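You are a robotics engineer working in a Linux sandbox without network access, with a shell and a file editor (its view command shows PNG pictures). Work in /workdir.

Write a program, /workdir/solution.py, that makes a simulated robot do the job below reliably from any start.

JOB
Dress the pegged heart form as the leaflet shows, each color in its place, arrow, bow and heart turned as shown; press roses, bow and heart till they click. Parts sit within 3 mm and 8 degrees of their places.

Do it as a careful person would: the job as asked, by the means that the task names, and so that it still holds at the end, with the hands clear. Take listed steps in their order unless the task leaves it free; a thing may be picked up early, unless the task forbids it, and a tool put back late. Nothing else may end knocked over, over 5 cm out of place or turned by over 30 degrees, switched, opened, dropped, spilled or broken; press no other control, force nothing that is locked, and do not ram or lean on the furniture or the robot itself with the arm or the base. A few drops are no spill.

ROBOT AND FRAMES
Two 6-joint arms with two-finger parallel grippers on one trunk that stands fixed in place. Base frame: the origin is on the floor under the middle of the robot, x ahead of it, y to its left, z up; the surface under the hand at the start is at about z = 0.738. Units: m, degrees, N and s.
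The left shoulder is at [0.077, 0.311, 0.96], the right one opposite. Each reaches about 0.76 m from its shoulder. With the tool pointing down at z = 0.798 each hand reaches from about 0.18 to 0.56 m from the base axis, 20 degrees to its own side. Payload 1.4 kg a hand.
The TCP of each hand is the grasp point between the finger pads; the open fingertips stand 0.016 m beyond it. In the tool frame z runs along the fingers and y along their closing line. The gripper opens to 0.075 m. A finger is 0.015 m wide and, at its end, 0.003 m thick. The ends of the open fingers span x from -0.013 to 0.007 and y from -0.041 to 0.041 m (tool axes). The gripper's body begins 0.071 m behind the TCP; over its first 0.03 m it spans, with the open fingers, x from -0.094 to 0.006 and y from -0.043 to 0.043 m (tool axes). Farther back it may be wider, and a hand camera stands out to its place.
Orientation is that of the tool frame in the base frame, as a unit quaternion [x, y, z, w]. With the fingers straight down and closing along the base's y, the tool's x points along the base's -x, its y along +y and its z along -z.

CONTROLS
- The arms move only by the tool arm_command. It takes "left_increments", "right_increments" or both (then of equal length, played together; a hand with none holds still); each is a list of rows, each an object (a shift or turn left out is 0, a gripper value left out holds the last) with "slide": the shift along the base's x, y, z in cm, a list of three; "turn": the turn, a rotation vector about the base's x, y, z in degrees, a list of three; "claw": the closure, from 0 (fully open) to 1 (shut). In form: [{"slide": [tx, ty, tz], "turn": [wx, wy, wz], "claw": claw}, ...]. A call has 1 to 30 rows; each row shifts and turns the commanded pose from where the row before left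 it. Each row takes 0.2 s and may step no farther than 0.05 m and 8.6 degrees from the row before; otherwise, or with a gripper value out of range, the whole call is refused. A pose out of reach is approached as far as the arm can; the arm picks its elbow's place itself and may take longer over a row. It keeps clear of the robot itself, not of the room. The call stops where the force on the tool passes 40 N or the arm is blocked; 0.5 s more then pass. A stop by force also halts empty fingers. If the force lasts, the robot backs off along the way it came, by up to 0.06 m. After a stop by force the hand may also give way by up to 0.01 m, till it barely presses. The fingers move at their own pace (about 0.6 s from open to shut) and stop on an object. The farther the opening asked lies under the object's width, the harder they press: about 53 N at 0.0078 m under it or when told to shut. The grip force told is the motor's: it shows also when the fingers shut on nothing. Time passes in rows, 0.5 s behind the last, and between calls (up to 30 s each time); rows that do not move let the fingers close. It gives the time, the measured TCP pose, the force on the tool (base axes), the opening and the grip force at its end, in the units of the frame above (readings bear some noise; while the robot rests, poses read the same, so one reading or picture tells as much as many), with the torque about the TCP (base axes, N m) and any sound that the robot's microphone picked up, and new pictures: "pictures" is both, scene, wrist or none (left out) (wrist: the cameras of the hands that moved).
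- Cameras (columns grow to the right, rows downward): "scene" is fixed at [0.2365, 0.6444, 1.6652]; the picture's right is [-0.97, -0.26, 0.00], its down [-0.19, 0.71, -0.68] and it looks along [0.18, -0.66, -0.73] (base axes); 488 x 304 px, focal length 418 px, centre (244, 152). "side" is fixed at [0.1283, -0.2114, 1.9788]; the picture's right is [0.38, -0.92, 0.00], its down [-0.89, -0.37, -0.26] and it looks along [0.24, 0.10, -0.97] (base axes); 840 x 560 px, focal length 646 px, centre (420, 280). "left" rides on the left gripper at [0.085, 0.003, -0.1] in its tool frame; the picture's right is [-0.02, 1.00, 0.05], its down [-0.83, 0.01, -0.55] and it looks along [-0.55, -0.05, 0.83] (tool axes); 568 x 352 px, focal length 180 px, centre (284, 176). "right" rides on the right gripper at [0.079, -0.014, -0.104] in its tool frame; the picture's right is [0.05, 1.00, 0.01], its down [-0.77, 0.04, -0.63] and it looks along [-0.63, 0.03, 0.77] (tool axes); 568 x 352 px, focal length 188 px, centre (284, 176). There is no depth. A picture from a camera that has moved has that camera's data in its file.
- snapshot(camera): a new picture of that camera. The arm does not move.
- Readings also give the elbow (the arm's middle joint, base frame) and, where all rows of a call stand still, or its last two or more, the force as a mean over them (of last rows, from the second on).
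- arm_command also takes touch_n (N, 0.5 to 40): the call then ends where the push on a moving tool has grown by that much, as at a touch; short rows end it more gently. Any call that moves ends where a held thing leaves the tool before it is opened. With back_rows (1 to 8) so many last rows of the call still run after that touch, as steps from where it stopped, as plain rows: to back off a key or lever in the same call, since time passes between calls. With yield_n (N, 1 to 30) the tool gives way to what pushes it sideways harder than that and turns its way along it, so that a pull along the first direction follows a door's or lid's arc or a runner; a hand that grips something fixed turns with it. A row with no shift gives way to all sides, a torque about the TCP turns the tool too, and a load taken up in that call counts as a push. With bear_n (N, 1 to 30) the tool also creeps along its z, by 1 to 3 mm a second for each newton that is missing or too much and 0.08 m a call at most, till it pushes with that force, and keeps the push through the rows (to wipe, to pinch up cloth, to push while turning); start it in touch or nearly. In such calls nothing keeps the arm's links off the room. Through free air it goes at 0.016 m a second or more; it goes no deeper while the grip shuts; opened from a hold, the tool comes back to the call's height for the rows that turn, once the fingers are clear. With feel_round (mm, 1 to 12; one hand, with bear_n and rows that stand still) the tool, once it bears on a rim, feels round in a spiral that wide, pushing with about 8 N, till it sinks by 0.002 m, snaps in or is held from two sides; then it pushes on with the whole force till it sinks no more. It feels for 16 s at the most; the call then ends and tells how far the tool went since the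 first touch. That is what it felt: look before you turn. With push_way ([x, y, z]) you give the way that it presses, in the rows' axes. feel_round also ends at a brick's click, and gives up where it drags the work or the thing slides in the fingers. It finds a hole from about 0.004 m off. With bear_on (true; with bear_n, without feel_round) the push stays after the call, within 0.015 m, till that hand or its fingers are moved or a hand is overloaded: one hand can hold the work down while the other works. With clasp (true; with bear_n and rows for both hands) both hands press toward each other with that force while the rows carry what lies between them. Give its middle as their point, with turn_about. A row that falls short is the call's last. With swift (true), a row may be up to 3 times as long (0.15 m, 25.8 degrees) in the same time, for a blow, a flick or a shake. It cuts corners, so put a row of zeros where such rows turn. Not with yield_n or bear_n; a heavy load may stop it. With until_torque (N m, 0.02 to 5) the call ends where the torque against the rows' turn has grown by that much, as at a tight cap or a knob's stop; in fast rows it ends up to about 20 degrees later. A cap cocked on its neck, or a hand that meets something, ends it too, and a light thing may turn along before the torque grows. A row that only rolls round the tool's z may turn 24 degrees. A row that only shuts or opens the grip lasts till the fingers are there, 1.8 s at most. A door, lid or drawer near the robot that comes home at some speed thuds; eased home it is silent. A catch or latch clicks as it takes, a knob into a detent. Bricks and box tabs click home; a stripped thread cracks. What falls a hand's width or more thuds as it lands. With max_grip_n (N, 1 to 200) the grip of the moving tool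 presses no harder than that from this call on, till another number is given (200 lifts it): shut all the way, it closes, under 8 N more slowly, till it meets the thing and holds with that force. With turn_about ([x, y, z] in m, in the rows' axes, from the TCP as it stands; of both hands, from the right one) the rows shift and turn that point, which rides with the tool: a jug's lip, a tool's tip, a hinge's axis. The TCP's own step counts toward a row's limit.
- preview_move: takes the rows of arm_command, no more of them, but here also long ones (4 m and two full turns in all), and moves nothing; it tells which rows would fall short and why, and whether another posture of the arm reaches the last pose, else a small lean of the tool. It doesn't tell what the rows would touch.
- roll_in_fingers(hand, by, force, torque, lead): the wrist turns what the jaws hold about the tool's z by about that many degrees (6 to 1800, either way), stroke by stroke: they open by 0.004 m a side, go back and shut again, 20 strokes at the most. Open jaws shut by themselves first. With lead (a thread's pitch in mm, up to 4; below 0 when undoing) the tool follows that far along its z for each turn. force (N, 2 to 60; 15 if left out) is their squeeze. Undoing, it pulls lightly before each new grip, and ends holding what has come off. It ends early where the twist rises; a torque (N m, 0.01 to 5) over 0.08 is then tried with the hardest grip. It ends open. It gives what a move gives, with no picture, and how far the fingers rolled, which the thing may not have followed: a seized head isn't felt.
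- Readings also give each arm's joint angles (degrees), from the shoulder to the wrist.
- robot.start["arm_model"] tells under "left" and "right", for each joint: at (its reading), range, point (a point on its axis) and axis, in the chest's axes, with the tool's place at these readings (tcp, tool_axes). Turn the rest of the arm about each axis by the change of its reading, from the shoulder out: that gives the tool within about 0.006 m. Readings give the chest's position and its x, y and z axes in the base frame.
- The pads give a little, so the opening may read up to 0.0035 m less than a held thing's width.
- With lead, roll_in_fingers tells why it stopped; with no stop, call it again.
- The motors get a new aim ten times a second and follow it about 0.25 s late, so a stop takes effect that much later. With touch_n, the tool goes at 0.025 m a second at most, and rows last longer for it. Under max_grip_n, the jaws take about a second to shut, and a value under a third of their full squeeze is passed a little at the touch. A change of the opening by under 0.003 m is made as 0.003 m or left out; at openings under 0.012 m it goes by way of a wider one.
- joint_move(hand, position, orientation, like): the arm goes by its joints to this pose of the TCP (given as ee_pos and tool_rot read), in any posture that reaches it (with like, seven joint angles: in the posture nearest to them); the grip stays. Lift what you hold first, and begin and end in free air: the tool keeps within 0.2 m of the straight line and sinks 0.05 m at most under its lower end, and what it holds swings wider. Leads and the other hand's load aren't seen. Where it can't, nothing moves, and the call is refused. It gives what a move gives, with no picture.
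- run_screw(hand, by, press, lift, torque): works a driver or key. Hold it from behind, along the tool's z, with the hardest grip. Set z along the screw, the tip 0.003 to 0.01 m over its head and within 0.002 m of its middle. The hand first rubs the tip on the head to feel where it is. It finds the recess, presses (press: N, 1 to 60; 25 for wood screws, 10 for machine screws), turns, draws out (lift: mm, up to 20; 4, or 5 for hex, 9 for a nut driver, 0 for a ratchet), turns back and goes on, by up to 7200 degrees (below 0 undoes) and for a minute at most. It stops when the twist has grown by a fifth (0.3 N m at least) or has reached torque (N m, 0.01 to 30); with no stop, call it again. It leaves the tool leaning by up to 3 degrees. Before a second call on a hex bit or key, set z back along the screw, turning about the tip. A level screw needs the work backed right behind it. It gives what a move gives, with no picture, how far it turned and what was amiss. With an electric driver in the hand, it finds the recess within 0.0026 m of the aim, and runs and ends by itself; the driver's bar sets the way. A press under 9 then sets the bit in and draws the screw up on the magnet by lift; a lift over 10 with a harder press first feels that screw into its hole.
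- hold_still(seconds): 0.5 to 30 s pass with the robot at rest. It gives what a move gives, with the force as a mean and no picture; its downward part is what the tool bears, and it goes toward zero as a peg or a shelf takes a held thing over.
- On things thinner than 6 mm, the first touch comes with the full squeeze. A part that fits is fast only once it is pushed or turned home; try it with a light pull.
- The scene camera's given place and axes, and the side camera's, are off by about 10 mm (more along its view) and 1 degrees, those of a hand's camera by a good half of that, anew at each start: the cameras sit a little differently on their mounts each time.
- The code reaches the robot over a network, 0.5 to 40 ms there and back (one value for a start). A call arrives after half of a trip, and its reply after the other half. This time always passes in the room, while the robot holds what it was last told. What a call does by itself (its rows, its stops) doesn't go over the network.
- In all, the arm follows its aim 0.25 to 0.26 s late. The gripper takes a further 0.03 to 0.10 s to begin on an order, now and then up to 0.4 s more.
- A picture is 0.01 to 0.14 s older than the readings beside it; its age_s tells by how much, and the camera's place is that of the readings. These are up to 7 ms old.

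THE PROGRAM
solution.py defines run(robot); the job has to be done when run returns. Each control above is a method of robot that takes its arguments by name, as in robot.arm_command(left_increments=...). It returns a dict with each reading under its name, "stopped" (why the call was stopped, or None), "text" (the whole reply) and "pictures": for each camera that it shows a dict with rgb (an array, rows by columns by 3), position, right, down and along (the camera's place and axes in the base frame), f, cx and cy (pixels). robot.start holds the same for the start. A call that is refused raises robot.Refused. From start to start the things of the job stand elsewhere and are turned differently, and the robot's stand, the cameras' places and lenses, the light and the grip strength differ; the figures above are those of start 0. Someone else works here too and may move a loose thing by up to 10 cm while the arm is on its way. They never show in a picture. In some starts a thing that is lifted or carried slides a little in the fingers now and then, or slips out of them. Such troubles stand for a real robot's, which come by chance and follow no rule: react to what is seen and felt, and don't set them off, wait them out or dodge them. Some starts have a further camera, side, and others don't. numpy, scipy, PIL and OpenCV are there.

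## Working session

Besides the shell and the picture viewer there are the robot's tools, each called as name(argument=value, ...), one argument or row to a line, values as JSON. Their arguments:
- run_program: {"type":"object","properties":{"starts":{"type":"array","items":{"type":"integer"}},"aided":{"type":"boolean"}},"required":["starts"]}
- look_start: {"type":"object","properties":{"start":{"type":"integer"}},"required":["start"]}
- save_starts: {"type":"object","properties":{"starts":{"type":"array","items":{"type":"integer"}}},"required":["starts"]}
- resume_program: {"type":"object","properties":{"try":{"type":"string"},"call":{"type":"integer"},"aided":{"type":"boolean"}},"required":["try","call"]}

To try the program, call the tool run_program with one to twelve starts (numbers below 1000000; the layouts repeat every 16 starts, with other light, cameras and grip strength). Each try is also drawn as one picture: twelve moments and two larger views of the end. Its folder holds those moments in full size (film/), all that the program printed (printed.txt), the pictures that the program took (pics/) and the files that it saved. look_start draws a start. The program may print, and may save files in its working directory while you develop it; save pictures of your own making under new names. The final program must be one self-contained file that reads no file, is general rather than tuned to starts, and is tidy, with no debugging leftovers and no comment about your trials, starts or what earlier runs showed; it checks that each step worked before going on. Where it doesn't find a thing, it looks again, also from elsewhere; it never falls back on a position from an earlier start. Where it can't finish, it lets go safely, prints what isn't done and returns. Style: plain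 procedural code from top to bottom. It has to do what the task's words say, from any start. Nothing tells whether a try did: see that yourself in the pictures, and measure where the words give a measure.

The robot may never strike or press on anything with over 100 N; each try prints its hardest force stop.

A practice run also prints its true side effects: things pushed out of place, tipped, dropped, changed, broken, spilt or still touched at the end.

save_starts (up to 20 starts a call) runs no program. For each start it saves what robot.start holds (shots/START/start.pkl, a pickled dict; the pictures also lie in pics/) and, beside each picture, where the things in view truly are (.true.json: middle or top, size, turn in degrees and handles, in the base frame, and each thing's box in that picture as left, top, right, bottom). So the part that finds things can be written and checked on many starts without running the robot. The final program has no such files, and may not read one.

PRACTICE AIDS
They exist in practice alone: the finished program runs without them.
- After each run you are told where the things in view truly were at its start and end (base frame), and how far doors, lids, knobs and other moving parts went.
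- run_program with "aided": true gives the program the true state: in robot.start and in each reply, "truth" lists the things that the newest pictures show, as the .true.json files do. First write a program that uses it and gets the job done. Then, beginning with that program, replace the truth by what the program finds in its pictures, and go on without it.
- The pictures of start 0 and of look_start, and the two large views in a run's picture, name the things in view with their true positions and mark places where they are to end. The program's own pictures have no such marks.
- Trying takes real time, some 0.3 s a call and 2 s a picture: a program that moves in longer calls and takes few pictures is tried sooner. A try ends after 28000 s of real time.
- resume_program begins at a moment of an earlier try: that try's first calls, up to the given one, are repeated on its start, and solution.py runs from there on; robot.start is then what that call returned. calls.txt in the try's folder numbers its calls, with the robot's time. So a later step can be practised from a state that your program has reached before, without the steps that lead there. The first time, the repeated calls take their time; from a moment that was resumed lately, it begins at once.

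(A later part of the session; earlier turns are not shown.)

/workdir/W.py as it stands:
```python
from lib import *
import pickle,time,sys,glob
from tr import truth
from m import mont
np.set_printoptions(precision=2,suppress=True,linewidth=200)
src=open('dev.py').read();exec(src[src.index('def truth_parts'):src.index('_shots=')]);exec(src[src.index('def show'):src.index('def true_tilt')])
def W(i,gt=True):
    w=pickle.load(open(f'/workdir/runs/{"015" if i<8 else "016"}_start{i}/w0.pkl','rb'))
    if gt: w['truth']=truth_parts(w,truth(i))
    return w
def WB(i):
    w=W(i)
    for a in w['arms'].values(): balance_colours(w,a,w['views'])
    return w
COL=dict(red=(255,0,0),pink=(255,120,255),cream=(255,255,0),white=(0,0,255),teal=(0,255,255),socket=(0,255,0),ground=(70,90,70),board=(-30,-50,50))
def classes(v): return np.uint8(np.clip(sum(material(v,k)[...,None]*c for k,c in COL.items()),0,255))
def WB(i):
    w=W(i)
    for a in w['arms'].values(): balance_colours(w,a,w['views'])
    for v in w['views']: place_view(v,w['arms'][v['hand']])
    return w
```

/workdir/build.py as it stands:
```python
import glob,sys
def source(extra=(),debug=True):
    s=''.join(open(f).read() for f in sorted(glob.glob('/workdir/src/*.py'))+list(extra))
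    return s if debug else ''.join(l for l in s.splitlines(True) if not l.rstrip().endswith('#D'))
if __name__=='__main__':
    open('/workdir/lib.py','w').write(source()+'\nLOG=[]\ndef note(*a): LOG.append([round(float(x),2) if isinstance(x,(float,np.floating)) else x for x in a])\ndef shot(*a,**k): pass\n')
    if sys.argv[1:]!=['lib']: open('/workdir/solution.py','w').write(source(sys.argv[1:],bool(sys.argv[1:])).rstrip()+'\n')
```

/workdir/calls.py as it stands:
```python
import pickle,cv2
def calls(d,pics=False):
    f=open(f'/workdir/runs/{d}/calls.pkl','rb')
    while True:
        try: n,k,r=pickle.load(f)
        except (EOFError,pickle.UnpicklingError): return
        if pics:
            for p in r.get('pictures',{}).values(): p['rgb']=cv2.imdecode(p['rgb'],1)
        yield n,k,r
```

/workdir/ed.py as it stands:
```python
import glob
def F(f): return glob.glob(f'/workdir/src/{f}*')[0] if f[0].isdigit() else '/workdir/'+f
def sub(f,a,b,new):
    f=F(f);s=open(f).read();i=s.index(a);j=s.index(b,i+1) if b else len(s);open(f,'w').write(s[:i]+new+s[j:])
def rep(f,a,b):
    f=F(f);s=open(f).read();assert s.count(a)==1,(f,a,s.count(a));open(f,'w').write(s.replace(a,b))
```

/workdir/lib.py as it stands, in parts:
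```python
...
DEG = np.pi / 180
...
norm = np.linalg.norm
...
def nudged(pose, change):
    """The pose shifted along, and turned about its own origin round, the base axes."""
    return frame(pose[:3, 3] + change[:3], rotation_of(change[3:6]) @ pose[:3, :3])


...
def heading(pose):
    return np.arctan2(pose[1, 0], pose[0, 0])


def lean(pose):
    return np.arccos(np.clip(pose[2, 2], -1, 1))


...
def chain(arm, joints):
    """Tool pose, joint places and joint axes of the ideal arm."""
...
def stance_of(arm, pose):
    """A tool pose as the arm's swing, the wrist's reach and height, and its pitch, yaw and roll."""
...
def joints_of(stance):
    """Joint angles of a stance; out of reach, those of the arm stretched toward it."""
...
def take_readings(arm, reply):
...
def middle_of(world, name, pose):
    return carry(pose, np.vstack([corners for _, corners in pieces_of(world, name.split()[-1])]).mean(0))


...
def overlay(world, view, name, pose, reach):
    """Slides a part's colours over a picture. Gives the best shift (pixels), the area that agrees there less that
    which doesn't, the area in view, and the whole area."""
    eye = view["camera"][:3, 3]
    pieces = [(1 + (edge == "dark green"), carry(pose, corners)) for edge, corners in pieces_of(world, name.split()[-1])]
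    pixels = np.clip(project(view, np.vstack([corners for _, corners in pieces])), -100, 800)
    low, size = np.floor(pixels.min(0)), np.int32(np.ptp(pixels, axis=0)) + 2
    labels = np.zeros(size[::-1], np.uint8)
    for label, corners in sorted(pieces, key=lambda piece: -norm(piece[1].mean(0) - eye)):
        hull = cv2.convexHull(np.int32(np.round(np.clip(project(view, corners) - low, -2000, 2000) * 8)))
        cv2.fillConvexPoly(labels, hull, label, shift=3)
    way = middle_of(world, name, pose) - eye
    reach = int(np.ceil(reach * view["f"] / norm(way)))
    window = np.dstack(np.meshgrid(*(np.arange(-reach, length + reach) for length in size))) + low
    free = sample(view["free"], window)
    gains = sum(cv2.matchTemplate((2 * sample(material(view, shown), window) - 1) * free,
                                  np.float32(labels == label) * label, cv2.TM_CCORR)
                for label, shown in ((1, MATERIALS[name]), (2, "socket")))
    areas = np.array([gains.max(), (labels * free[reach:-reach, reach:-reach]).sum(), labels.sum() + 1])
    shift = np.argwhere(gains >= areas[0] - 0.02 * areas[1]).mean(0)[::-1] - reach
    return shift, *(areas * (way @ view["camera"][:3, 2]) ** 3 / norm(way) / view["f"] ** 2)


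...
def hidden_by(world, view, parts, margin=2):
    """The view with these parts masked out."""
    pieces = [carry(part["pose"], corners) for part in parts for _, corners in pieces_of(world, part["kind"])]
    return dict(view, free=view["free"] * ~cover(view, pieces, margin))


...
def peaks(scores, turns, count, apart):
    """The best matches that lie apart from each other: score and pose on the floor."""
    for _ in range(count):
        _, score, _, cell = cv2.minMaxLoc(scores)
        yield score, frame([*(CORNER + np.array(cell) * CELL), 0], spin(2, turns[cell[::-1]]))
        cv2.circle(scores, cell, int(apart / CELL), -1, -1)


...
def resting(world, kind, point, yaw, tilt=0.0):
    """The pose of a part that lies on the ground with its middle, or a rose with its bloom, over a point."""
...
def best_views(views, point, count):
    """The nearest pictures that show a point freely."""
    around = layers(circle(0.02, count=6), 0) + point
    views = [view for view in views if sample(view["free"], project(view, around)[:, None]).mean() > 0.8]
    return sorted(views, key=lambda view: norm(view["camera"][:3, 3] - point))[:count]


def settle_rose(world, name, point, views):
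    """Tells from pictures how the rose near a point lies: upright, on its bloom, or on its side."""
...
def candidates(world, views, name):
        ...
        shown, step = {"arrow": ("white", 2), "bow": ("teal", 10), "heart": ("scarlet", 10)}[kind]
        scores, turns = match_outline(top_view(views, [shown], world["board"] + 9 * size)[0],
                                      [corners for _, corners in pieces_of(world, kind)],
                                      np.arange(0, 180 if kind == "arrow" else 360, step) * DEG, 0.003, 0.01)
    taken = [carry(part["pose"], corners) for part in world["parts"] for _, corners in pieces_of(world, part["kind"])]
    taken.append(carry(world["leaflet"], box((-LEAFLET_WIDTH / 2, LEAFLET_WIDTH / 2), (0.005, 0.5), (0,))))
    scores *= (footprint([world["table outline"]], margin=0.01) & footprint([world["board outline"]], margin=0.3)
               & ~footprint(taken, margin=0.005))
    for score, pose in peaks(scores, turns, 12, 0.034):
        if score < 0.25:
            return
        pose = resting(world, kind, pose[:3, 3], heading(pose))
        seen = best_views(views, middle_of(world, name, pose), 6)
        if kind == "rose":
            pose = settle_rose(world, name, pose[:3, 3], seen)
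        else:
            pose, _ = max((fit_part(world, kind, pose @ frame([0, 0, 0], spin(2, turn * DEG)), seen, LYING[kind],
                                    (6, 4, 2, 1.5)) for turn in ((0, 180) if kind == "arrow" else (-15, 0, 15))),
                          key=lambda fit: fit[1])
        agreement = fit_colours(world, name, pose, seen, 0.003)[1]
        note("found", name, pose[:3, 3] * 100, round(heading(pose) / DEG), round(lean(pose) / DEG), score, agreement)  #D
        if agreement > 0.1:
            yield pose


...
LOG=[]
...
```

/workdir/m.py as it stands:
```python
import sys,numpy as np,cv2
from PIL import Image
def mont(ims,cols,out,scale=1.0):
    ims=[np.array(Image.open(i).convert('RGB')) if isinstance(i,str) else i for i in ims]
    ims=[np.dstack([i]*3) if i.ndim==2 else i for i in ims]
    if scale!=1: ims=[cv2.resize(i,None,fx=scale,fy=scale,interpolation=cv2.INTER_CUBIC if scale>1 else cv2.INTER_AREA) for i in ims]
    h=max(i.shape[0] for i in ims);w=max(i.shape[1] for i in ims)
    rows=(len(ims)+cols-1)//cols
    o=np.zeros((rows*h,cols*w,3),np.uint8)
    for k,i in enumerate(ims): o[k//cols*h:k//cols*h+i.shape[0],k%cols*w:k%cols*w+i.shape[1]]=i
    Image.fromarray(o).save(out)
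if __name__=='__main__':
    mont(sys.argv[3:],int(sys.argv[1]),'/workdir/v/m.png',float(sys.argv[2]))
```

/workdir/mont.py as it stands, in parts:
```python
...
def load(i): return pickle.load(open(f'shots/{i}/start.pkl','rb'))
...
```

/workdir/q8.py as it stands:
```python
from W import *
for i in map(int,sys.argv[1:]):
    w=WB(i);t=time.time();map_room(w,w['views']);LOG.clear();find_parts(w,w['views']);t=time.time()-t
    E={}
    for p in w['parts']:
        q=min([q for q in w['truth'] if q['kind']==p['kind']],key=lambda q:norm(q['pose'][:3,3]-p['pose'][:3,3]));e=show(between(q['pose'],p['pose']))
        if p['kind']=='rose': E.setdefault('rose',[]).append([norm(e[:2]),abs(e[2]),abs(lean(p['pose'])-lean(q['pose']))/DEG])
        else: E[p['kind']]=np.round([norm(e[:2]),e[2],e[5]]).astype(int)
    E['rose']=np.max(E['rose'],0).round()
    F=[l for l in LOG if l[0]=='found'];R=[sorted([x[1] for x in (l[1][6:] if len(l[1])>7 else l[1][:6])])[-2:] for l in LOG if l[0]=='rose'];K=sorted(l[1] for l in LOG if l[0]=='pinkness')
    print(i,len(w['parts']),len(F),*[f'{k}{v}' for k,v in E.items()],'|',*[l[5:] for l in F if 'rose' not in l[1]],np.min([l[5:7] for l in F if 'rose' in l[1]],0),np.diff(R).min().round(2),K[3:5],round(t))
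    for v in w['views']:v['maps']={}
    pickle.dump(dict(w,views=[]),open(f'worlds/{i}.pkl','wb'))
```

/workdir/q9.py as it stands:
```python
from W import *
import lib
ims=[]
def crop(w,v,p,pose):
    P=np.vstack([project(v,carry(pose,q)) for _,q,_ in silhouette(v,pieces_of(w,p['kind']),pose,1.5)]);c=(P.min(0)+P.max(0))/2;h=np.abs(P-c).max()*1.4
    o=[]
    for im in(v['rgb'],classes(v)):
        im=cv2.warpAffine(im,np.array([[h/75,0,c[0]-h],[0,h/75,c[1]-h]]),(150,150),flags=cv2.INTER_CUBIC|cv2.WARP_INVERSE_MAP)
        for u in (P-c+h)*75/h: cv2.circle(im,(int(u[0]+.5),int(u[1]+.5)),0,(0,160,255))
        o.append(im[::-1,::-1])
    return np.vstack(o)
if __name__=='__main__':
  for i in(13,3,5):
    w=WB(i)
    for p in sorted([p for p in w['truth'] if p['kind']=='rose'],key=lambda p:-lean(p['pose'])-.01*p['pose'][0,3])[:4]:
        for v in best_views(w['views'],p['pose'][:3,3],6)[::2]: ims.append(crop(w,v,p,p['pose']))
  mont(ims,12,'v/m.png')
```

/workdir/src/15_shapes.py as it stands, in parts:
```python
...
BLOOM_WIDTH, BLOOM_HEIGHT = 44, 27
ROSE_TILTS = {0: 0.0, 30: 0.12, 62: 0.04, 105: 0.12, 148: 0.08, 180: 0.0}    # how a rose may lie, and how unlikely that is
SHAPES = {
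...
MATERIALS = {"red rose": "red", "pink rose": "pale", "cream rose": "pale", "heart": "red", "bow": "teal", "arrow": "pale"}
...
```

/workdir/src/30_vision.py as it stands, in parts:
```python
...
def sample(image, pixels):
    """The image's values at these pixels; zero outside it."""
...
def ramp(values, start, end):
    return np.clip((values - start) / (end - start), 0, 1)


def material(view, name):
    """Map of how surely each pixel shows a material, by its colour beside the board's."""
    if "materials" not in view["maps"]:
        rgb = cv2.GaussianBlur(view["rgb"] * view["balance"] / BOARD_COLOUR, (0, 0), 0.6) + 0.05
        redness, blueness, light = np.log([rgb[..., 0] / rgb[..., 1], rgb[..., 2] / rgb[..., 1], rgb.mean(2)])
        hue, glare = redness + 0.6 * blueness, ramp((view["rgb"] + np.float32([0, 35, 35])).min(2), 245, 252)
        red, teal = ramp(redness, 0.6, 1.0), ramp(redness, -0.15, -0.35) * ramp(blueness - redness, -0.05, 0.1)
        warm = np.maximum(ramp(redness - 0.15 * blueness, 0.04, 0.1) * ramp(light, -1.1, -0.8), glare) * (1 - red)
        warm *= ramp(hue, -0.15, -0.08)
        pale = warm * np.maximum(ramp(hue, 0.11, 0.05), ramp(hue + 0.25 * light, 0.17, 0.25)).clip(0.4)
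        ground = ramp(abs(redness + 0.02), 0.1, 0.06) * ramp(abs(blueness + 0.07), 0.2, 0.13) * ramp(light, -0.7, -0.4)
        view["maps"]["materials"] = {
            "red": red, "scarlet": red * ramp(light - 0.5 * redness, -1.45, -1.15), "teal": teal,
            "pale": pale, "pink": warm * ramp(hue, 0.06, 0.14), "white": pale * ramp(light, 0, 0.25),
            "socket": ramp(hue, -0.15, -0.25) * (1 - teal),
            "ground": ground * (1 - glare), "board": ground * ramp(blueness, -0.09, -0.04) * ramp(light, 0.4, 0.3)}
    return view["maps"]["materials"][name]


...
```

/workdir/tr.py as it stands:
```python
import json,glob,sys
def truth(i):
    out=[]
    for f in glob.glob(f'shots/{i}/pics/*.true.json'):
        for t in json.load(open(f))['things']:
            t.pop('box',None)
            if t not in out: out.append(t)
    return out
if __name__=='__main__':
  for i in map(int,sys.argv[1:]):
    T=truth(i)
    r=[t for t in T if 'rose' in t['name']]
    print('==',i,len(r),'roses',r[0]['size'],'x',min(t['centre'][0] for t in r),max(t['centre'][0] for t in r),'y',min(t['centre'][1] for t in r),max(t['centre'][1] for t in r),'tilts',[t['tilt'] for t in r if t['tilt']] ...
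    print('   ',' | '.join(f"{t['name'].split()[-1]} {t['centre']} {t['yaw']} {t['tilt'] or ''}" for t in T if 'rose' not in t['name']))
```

```bash
cd /workdir && cat > q10.py <<'E'
from q9 import *
for i in map(int,sys.argv[1:]):
    w=WB(i);P=pickle.load(open(f'worlds/{i}.pkl','rb'))['parts'];n=0
    for p in P:
        if .2<lean(p['pose'])<3:
            n+=1
            if n==1:
                V=best_views(w['views'],middle_of(w,p['name'],p['pose']),6)
                for v in V: ims.append(crop(w,v,p,p['pose']))
                q=min([q for q in w['truth'] if q['kind']==p['kind']],key=lambda q:norm(q['pose'][:3,3]-p['pose'][:3,3]))
                settle_rose(w,p['name'],q['pose'][:3,3],V);print(LOG[-1])
    print(i,n)
mont(ims,12,'v/m.png')
E
python3 q10.py 0 1 7 15 | sed 's/np.float..//g'
```

```text
Traceback (most recent call last):
  File "/workdir/q10.py", line 9, in <module>
    for v in V: ims.append(crop(w,v,p,p['pose']))
                           ~~~~^^^^^^^^^^^^^^^^^
  File "/workdir/q9.py", line 7, in crop
    for im in(v['rgb'],classes(v)):
                       ~~~~~~~^^^
  File "/workdir/W.py", line 16, in classes
    def classes(v): return np.uint8(np.clip(sum(material(v,k)[...,None]*c for k,c in COL.items()),0,255))
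                                            ~~~^^^^^^^^^^^^^^^^^^^^^^^^^^^^^^^^^^^^^^^^^^^^^^^^^^
  File "/workdir/W.py", line 16, in <genexpr>
    def classes(v): return np.uint8(np.clip(sum(material(v,k)[...,None]*c for k,c in COL.items()),0,255))
                                                ~~~~~~~~^^^^^
  File "/workdir/lib.py", line 665, in material
    return view["maps"]["materials"][name]
           ~~~~~~~~~~~~~~~~~~~~~~~~~^^^^^^
KeyError: 'cream'
```

View /workdir/v/m.png

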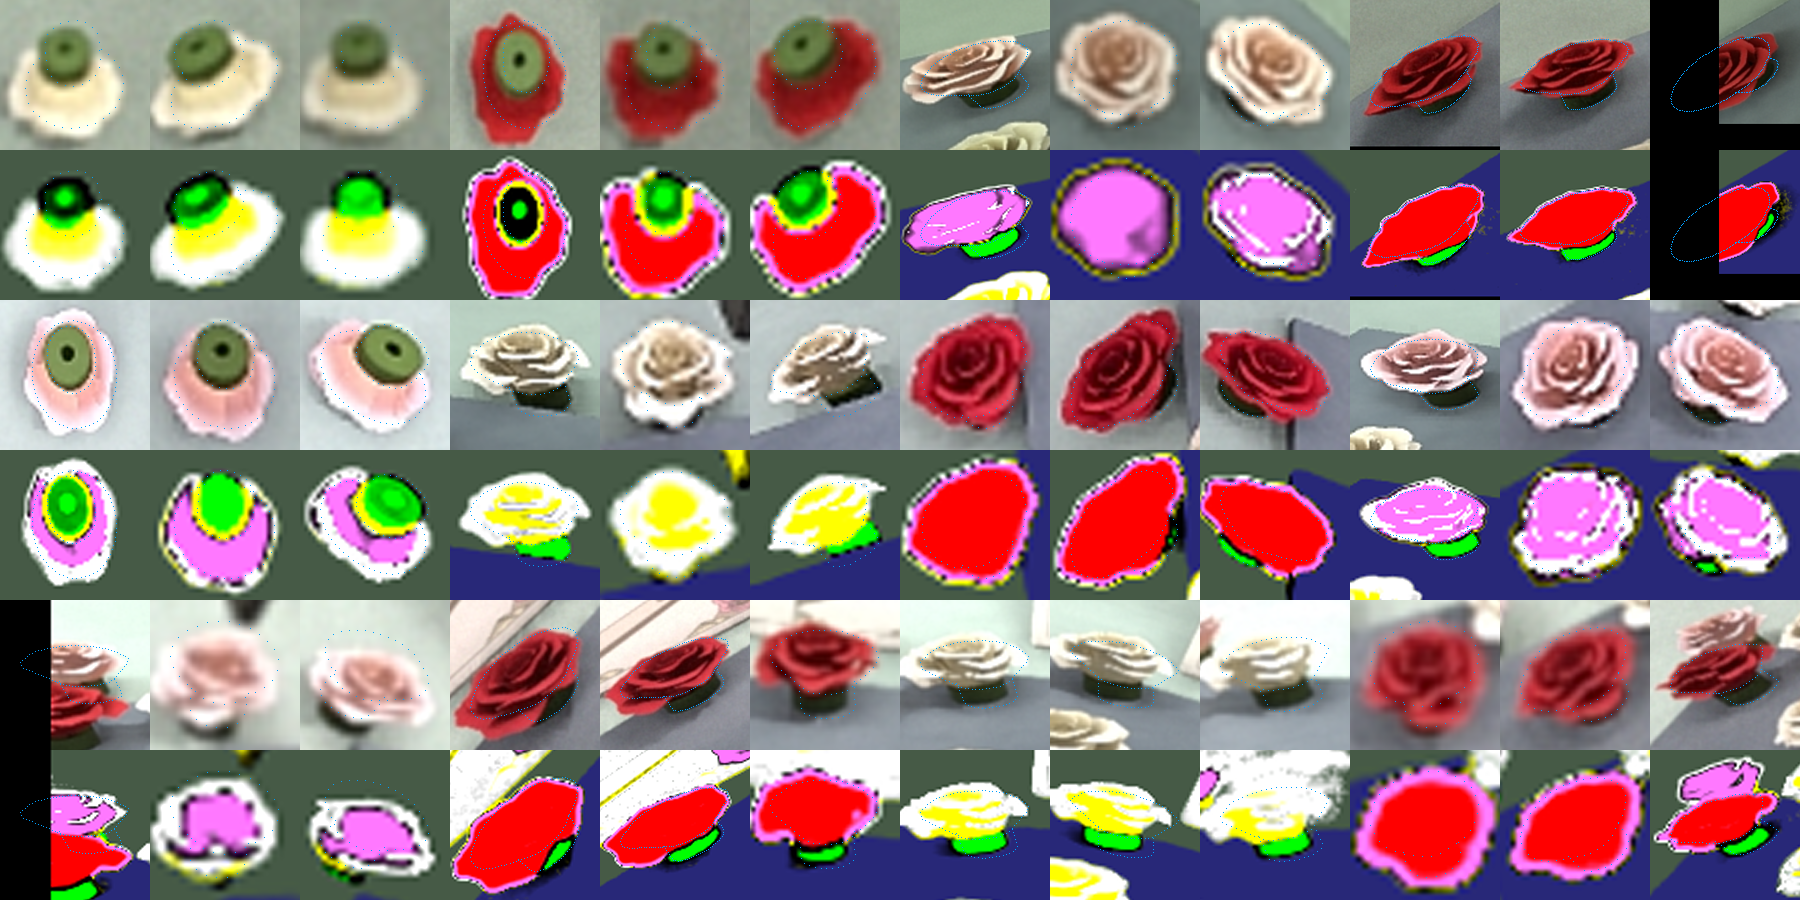

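```bash
cd /workdir && sed -i 's/pink=(255,120,255),cream=(255,255,0),white=(0,0,255)/pink=(0,-130,200),pale=(255,255,0)/' W.py && python3 q10.py 0 1 7 15 | sed 's/np.float..//g'
```

```text
Traceback (most recent call last):
  File "/workdir/q10.py", line 11, in <module>
    settle_rose(w,p['name'],q['pose'][:3,3],V);print(LOG[-1])
    ~~~~~~~~~~~^^^^^^^^^^^^^^^^^^^^^^^^^^^^^^^
  File "/workdir/lib.py", line 1193, in settle_rose
    rough = [best(tried(point, yaw, tilt, 0.015) for yaw in (range(0, 360, 45) if tilt % 180 else [0]))
             ~~~~^^^^^^^^^^^^^^^^^^^^^^^^^^^^^^^^^^^^^^^^^^^^^^^^^^^^^^^^^^^^^^^^^^^^^^^^^^^^^^^^^^^^^^
  File "/workdir/lib.py", line 1191, in best
    return max(ways, key=lambda way: way["score"])
  File "/workdir/lib.py", line 1193, in <genexpr>
    rough = [best(tried(point, yaw, tilt, 0.015) for yaw in (range(0, 360, 45) if tilt % 180 else [0]))
                  ~~~~~^^^^^^^^^^^^^^^^^^^^^^^^^
  File "/workdir/lib.py", line 1186, in tried
    pose, _, gain = fit_colours(world, name, resting(world, "rose", point, yaw * DEG, tilt * DEG), views, reach)
                                             ~~~~~~~^^^^^^^^^^^^^^^^^^^^^^^^^^^^^^^^^^^^^^^^^^^^^
  File "/workdir/lib.py", line 1173, in resting
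    return frame([*foot[:2], ground_height(world, point) - lowest], rotation)
                             ~~~~~~~~~~~~~^^^^^^^^^^^^^^
  File "/workdir/lib.py", line 1163, in ground_height
    return world["board" if depth_in(world["board outline"], point) > 0 else "table"]
                                     ~~~~~^^^^^^^^^^^^^^^^^
KeyError: 'board outline'
```

View /workdir/v/m.png

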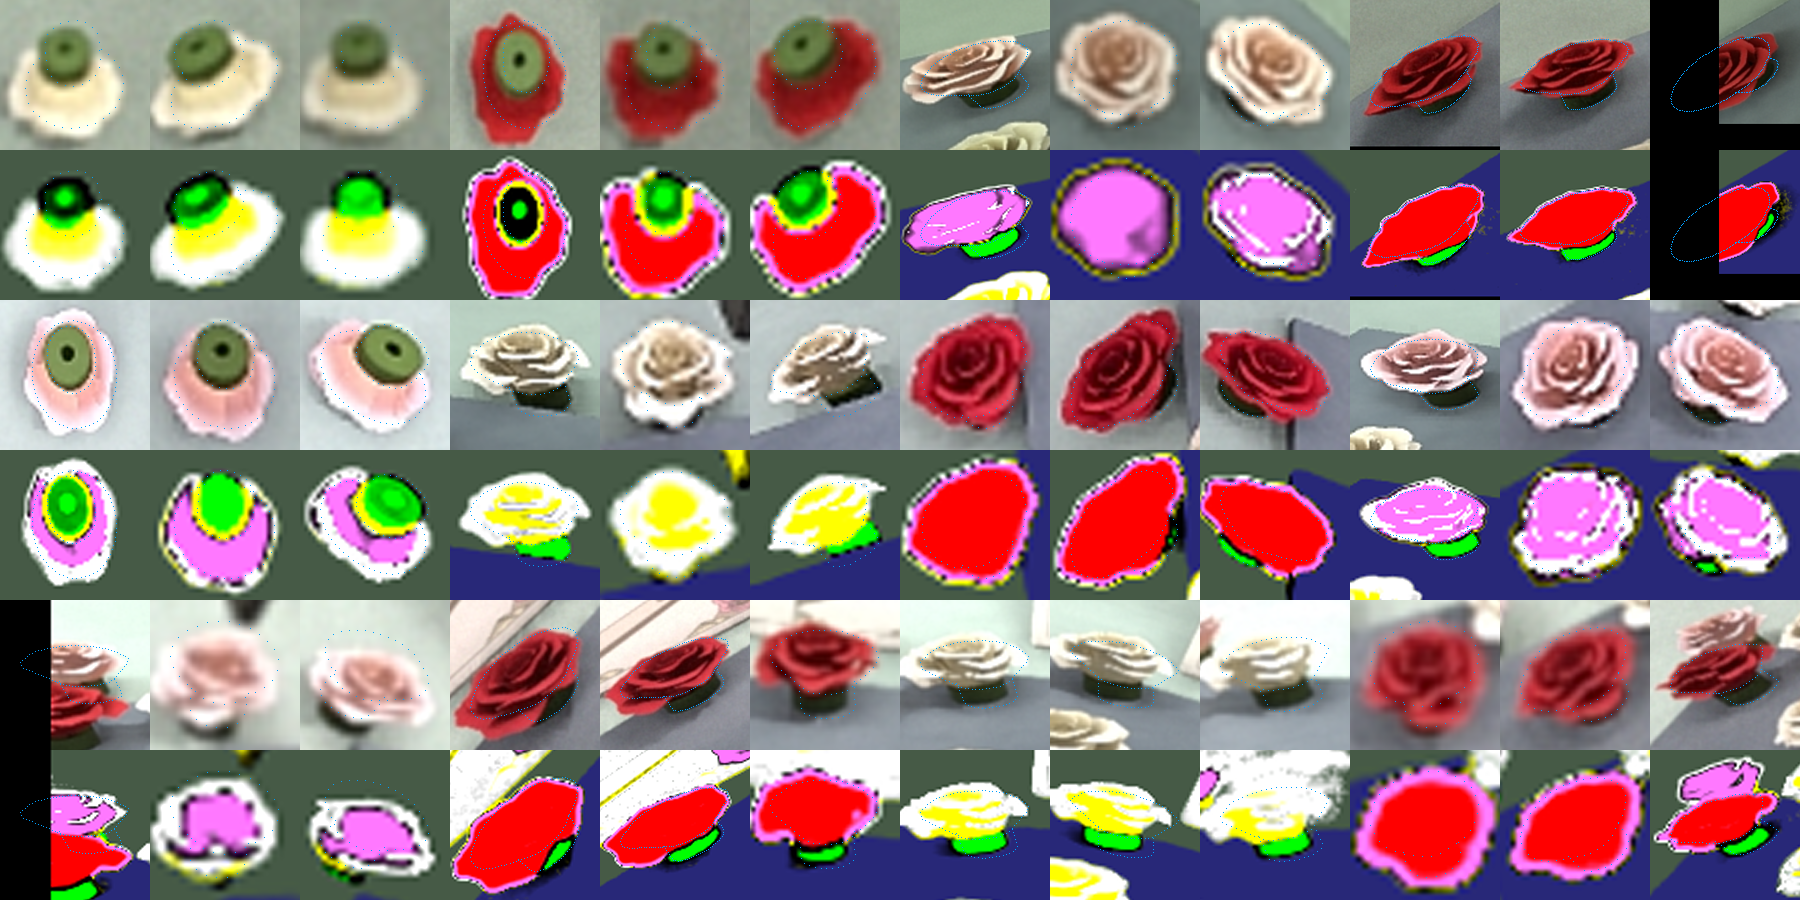

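```bash
cd /workdir && rm -f v/m.png; cat >> W.py <<'E'
def WP(i):
    w=WB(i);w.update({k:v for k,v in pickle.load(open(f'worlds/{i}.pkl','rb')).items() if k not in('views','arms','truth')});return w
E
sed -i "s/w=WB(i);P=pickle.*;n=0/w=WP(i);P=w['parts'];n=0/" q10.py; python3 q10.py 0 1 7 15 | sed 's/np.float..//g'
```

```text
['rose', [(0, (0.6)), (30, (0.66)), (62, (0.85)), (105, (0.24)), (148, (-0.17)), (180, (-0.31)), (62, (0.78))]]
0 4
['rose', [(0, (0.95)), (30, (0.86)), (62, (0.86)), (105, (0.19)), (148, (-0.24)), (180, (-0.3)), (0, (0.96)), (30, (0.89)), (62, (0.92))]]
1 6
['rose', [(0, (0.17)), (30, (0.12)), (62, (0.17)), (105, (-0.05)), (148, (-0.15)), (180, (-0.37)), (0, (0.12)), (30, (0.06)), (62, (0.14))]]
7 5
['rose', [(0, (0.87)), (30, (0.86)), (62, (0.87)), (105, (0.25)), (148, (-0.15)), (180, (-0.32)), (0, (0.86)), (30, (0.84)), (62, (0.95))]]
15 1
```

View /workdir/v/m.png

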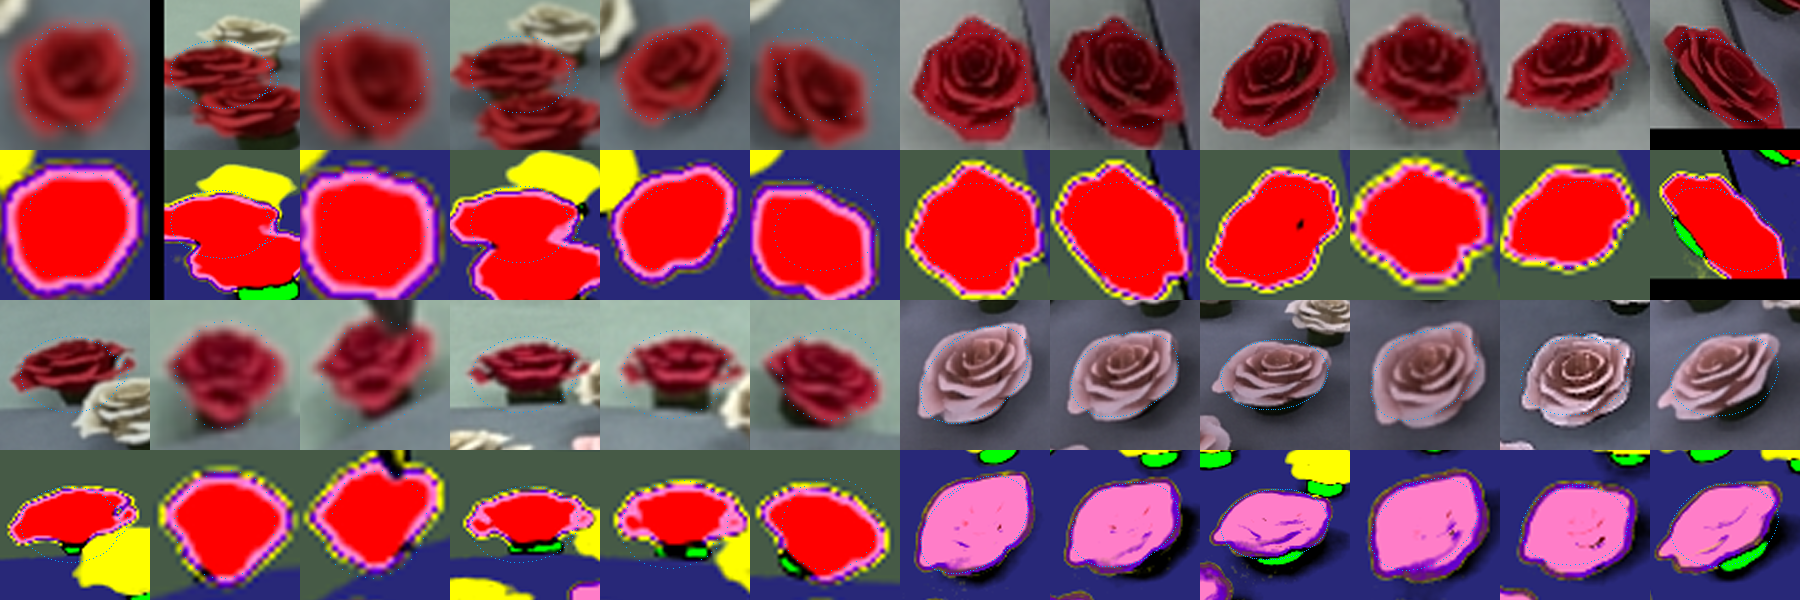

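```bash
cd /workdir && python3 - <<'E'
from ed import *
sub('50','''    gains = sum(cv2.matchTemplate''','''    areas = ''','''    colour, socket, ground = (sample(material(view, shown), window) for shown in (MATERIALS[name], "socket", "ground"))
    gains = sum(cv2.matchTemplate(agreement * free, np.float32(labels == label), cv2.TM_CCORR)
                for label, agreement in ((1, 2 * colour - 1 - socket), (2, 3 * socket - ground)))
''')
rep('50','(labels * free[reach:-reach, reach:-reach]).sum(), labels.sum() + 1]','free[reach:-reach, reach:-reach][labels > 0].sum(), (labels > 0).sum()]')
rep('15','{0: 0.0, 30: 0.12, 62: 0.04, 105: 0.12, 148: 0.08, 180: 0.0}','{0: 0.0, 30: 0.25, 62: 0.15, 105: 0.25, 148: 0.15, 180: 0.0}')
sub('55','''    for score, pose in peaks(scores, turns, 12''','''        else:
            pose, _ = max''','''    found = [dict(kind=kind, pose=resting(world, kind, pose[:3, 3], heading(pose)))
             for score, pose in peaks(scores, turns, 12 if kind == "rose" else 3, 0.034) if score > 0.25]
    for guess in found:
        pose = guess["pose"]
        seen = best_views(views, middle_of(world, name, pose), 6)
        if kind == "rose":
            others = [other for other in found + world["parts"] if other is not guess]
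            seen = [hidden_by(world, view, others, 0) for view in seen]
            pose = settle_rose(world, name, pose[:3, 3], seen)
''')
rep('55',', score, agreement)  #D',', agreement)  #D')
rep('q8.py','l[5:7]','l[5:6]')
E
python3 build.py lib;  python3 q8.py $(seq 0 7) > o1 & python3 q8.py $(seq 8 15) > o2; wait; cat o1 o2 | sed 's/arrow.*rose/rose/'
```

```text
0 14 14 rose[5. 0. 0.] | [0.82] [0.64] [0.68] [0.78] 0.08 [0.0, 0.94] 9
1 14 14 rose[8. 1. 0.] | [0.95] [0.68] [0.76] [0.73] 0.08 [0.0, 0.91] 9
2 14 14 rose[6. 0. 0.] | [0.42] [0.74] [0.74] [0.64] 0.09 [0.0, 1.02] 8
3 14 14 rose[4. 1. 0.] | [0.81] [0.68] [0.52] [0.76] 0.23 [0.0, 0.89] 8
4 14 14 rose[5. 0. 0.] | [0.89] [0.46] [0.76] [0.6] 0.15 [0.01, 0.99] 8
5 14 14 rose[  7.  38. 180.] | [0.56] [0.59] [0.61] [0.35] 0.03 [0.0, 0.81] 8
6 14 14 rose[6. 0. 0.] | [0.82] [0.58] [0.71] [0.75] 0.2 [0.0, 1.02] 8
7 14 14 rose[3. 0. 0.] | [0.77] [0.74] [0.3] [0.43] 0.11 [0.0, 1.0] 8
8 14 14 rose[ 10.  39. 180.] | [0.87] [0.62] [0.75] [0.42] 0.02 [0.0, 0.93] 9
9 14 14 rose[4. 1. 0.] | [0.73] [0.68] [0.56] [0.78] 0.19 [0.0, 1.0] 9
10 14 14 rose[3. 1. 0.] | [0.62] [0.64] [0.72] [0.68] 0.2 [0.0, 1.03] 8
11 14 14 rose[5. 0. 0.] | [0.69] [0.55] [0.67] [0.85] 0.23 [0.0, 0.99] 8
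12 14 14 rose[19. 10. 62.] | [0.8] [0.65] [0.62] [0.7] 0.02 [0.0, 0.92] 8
13 14 14 rose[4. 1. 0.] | [0.27] [0.62] [0.53] [0.85] 0.24 [0.0, 0.95] 8
14 14 14 rose[7. 1. 0.] | [0.87] [0.62] [0.42] [0.61] 0.1 [0.0, 0.94] 8
15 14 14 rose[5. 1. 0.] | [0.81] [0.54] [0.69] [0.85] 0.18 [0.0, 1.02] 8
```

```bash
cd /workdir && python3 - <<'E'
from ed import *
rep('30','ramp(redness - 0.15 * blueness, 0.04, 0.1) * ramp(light, -1.1, -0.8), glare) * (1 - red)\n        warm *= ramp(hue, -0.15, -0.08)','ramp(redness - 0.15 * blueness + 0.05 * light, 0.05, 0.1), glare)\n        warm *= ramp(light, -1.1, -0.8) * ramp(hue, -0.15, -0.08) * (1 - red)')
rep('15','180: 0.0}','180: 0.15}')
E
python3 build.py lib; cat > q11.py <<'E'
from W import *
from calls import *
w=pickle.load(open('runs/014_start0/w0.pkl','rb'));a=w['arms']['right'];C=chain(a,a['aim'])[0]
for i,(n,k,r) in enumerate(calls('014_start0')):
    if 'right_increments' not in k: continue
    j0=a['joints'].copy();A=[]
    for row in k['right_increments']:
        C=nudged(C,np.r_[np.array(row.get('slide',[0,0,0]))/100,np.array(row.get('turn',[0,0,0]))*DEG]);A.append(joints_of(stance_of(a,C)))
    take_readings(a,r)
    if 3<i<8 or 12<i<33: print(i,'aim',(A[0]-j0)/DEG,'goal',(A[-1]-j0)/DEG,'got',(a['joints']-j0)/DEG)
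E
python3 q11.py
```

```text
4 aim [ 0.   -0.    0.    1.06  1.1  -0.  ] goal [ 0.    0.   -0.    0.26  0.6  -0.  ] got [-0.03  0.   -0.14  0.76  0.28 -0.01]
5 aim [ 0.    0.    0.   -0.76  1.01 -0.  ] goal [ 0.    0.   -0.   -0.26  0.32 -0.  ] got [ 0.    0.03 -0.05  0.03  0.33  0.  ]
6 aim [ 0.    0.    0.   -0.93 -0.   -0.  ] goal [ 0.    0.    0.   -0.25 -0.   -0.  ] got [ 0.02  0.01  0.   -0.   -0.02 -0.  ]
7 aim [ 0.    0.   -0.   -1.09 -0.   -0.  ] goal [ 0.    0.   -0.   -0.27 -0.   -0.  ] got [ 0.   -0.07  0.11 -0.41  0.   -0.02]
13 aim [ 0.   -0.    0.   -2.34 -0.85  0.  ] goal [ 0.   -0.   -0.   -1.54 -0.35  0.  ] got [-0.09  0.02 -0.03 -0.93 -0.27 -0.02]
14 aim [ 0.   -0.   -0.   -1.8  -0.64  0.  ] goal [ 0.   -0.   -0.   -0.63 -0.09  0.  ] got [-0.07 -0.02  0.01 -0.89 -0.   -0.01]
15 aim [ 0.    0.   -0.    1.27 -0.7  -0.  ] goal [ 0.    0.   -0.    0.26 -0.1  -0.  ] got [-0.04  0.    0.01  0.72 -0.02  0.01]
16 aim [ 0.    0.   -0.   -1.09 -0.72 -0.  ] goal [ 0.    0.    0.   -0.36 -0.07 -0.  ] got [-0.01  0.   -0.   -0.   -0.1  -0.02]
17 aim [ 0.    0.   -0.   -1.31 -0.   -0.  ] goal [ 0.    0.   -0.   -0.36 -0.    0.  ] got [-0.05 -0.   -0.03 -0.32  0.13  0.03]
18 aim [ 0.   -0.    0.   -1.11 -0.   -0.  ] goal [ 0.   -0.   -0.   -0.14 -0.    0.  ] got [-0.01  0.01  0.02 -0.3  -0.01  0.  ]
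19 aim [ 0.   -0.   -0.    1.04 -0.    0.  ] goal [ 0.   -0.   -0.    0.16 -0.   -0.  ] got [ 0.04  0.    0.    0.41  0.   -0.01]
20 aim [ 0.    0.    0.   -0.88 -0.   -0.  ] goal [ 0.    0.    0.   -0.15 -0.   -0.  ] got [-0.05  0.   -0.   -0.   -0.01 -0.01]
21 aim [ 0.    0.    0.   -0.96 -0.    0.  ] goal [ 0.   -0.    0.   -0.15 -0.   -0.  ] got [-0.07  0.01 -0.01 -0.01  0.01  0.01]
22 aim [ 0.    1.15  0.   -0.   -0.   -0.  ] goal [ 0.    3.99  0.   -1.03 -0.   -0.  ] got [ 0.09  1.   -0.11  0.09 -0.1   0.01]
23 aim [ 0.   -1.55  0.   -0.   -0.   -0.  ] goal [ 0.  -0.5 -0.   0.  -0.   0. ] got [-0.03 -0.12  0.05 -0.06  0.09 -0.02]
24 aim [ 0.   -1.78  0.   -0.   -0.   -0.  ] goal [ 0.  -0.5 -0.   0.  -0.  -0. ] got [ 0.08 -0.49  0.   -0.01 -0.07  0.01]
25 aim [ 0.   -0.   -0.   -1.14  0.67 -0.  ] goal [ 0.    0.   -0.   -0.34  0.17 -0.  ] got [-0.04 -0.01  0.01 -0.1   0.06  0.01]
26 aim [ 0.   -0.    0.   -1.23  0.74 -0.  ] goal [ 0.   -0.    0.   -0.28  0.17  0.  ] got [-0.03 -0.01 -0.03 -0.01 -0.01 -0.01]
27 aim [ 0.   -0.   -0.   -1.38  0.84 -0.  ] goal [ 0.   -0.   -0.   -0.27  0.17 -0.  ] got [-0.    0.02 -0.01 -0.31  0.51  0.  ]
28 aim [ 0.    0.    0.   -0.   -0.68 -0.  ] goal [ 0.    0.    0.   -0.   -0.21 -0.  ] got [-0.07  0.   -0.   -0.    0.02 -0.01]
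29 aim [ 0.    0.    0.   -0.   -0.81 -0.  ] goal [ 0.   0.   0.  -0.  -0.2 -0. ] got [ 0.05  0.    0.    0.   -0.09  0.01]
30 aim [ 0.   -0.    0.    0.   -0.88 -0.  ] goal [ 0.  -0.   0.   0.  -0.2 -0. ] got [ 0.07  0.    0.    0.   -0.11 -0.01]
31 aim [ 0.   -0.   -0.    0.   -0.93 -0.  ] goal [ 0.  -0.  -0.   0.  -0.2 -0. ] got [-0.03  0.   -0.   -0.   -0.01  0.01]
32 aim [ 0.    1.16 -0.   -0.   -0.    0.  ] goal [ 0.    3.68 -0.   -1.04 -0.   -0.  ] got [ 0.02  2.18 -0.03 -0.92  0.01 -0.01]
```

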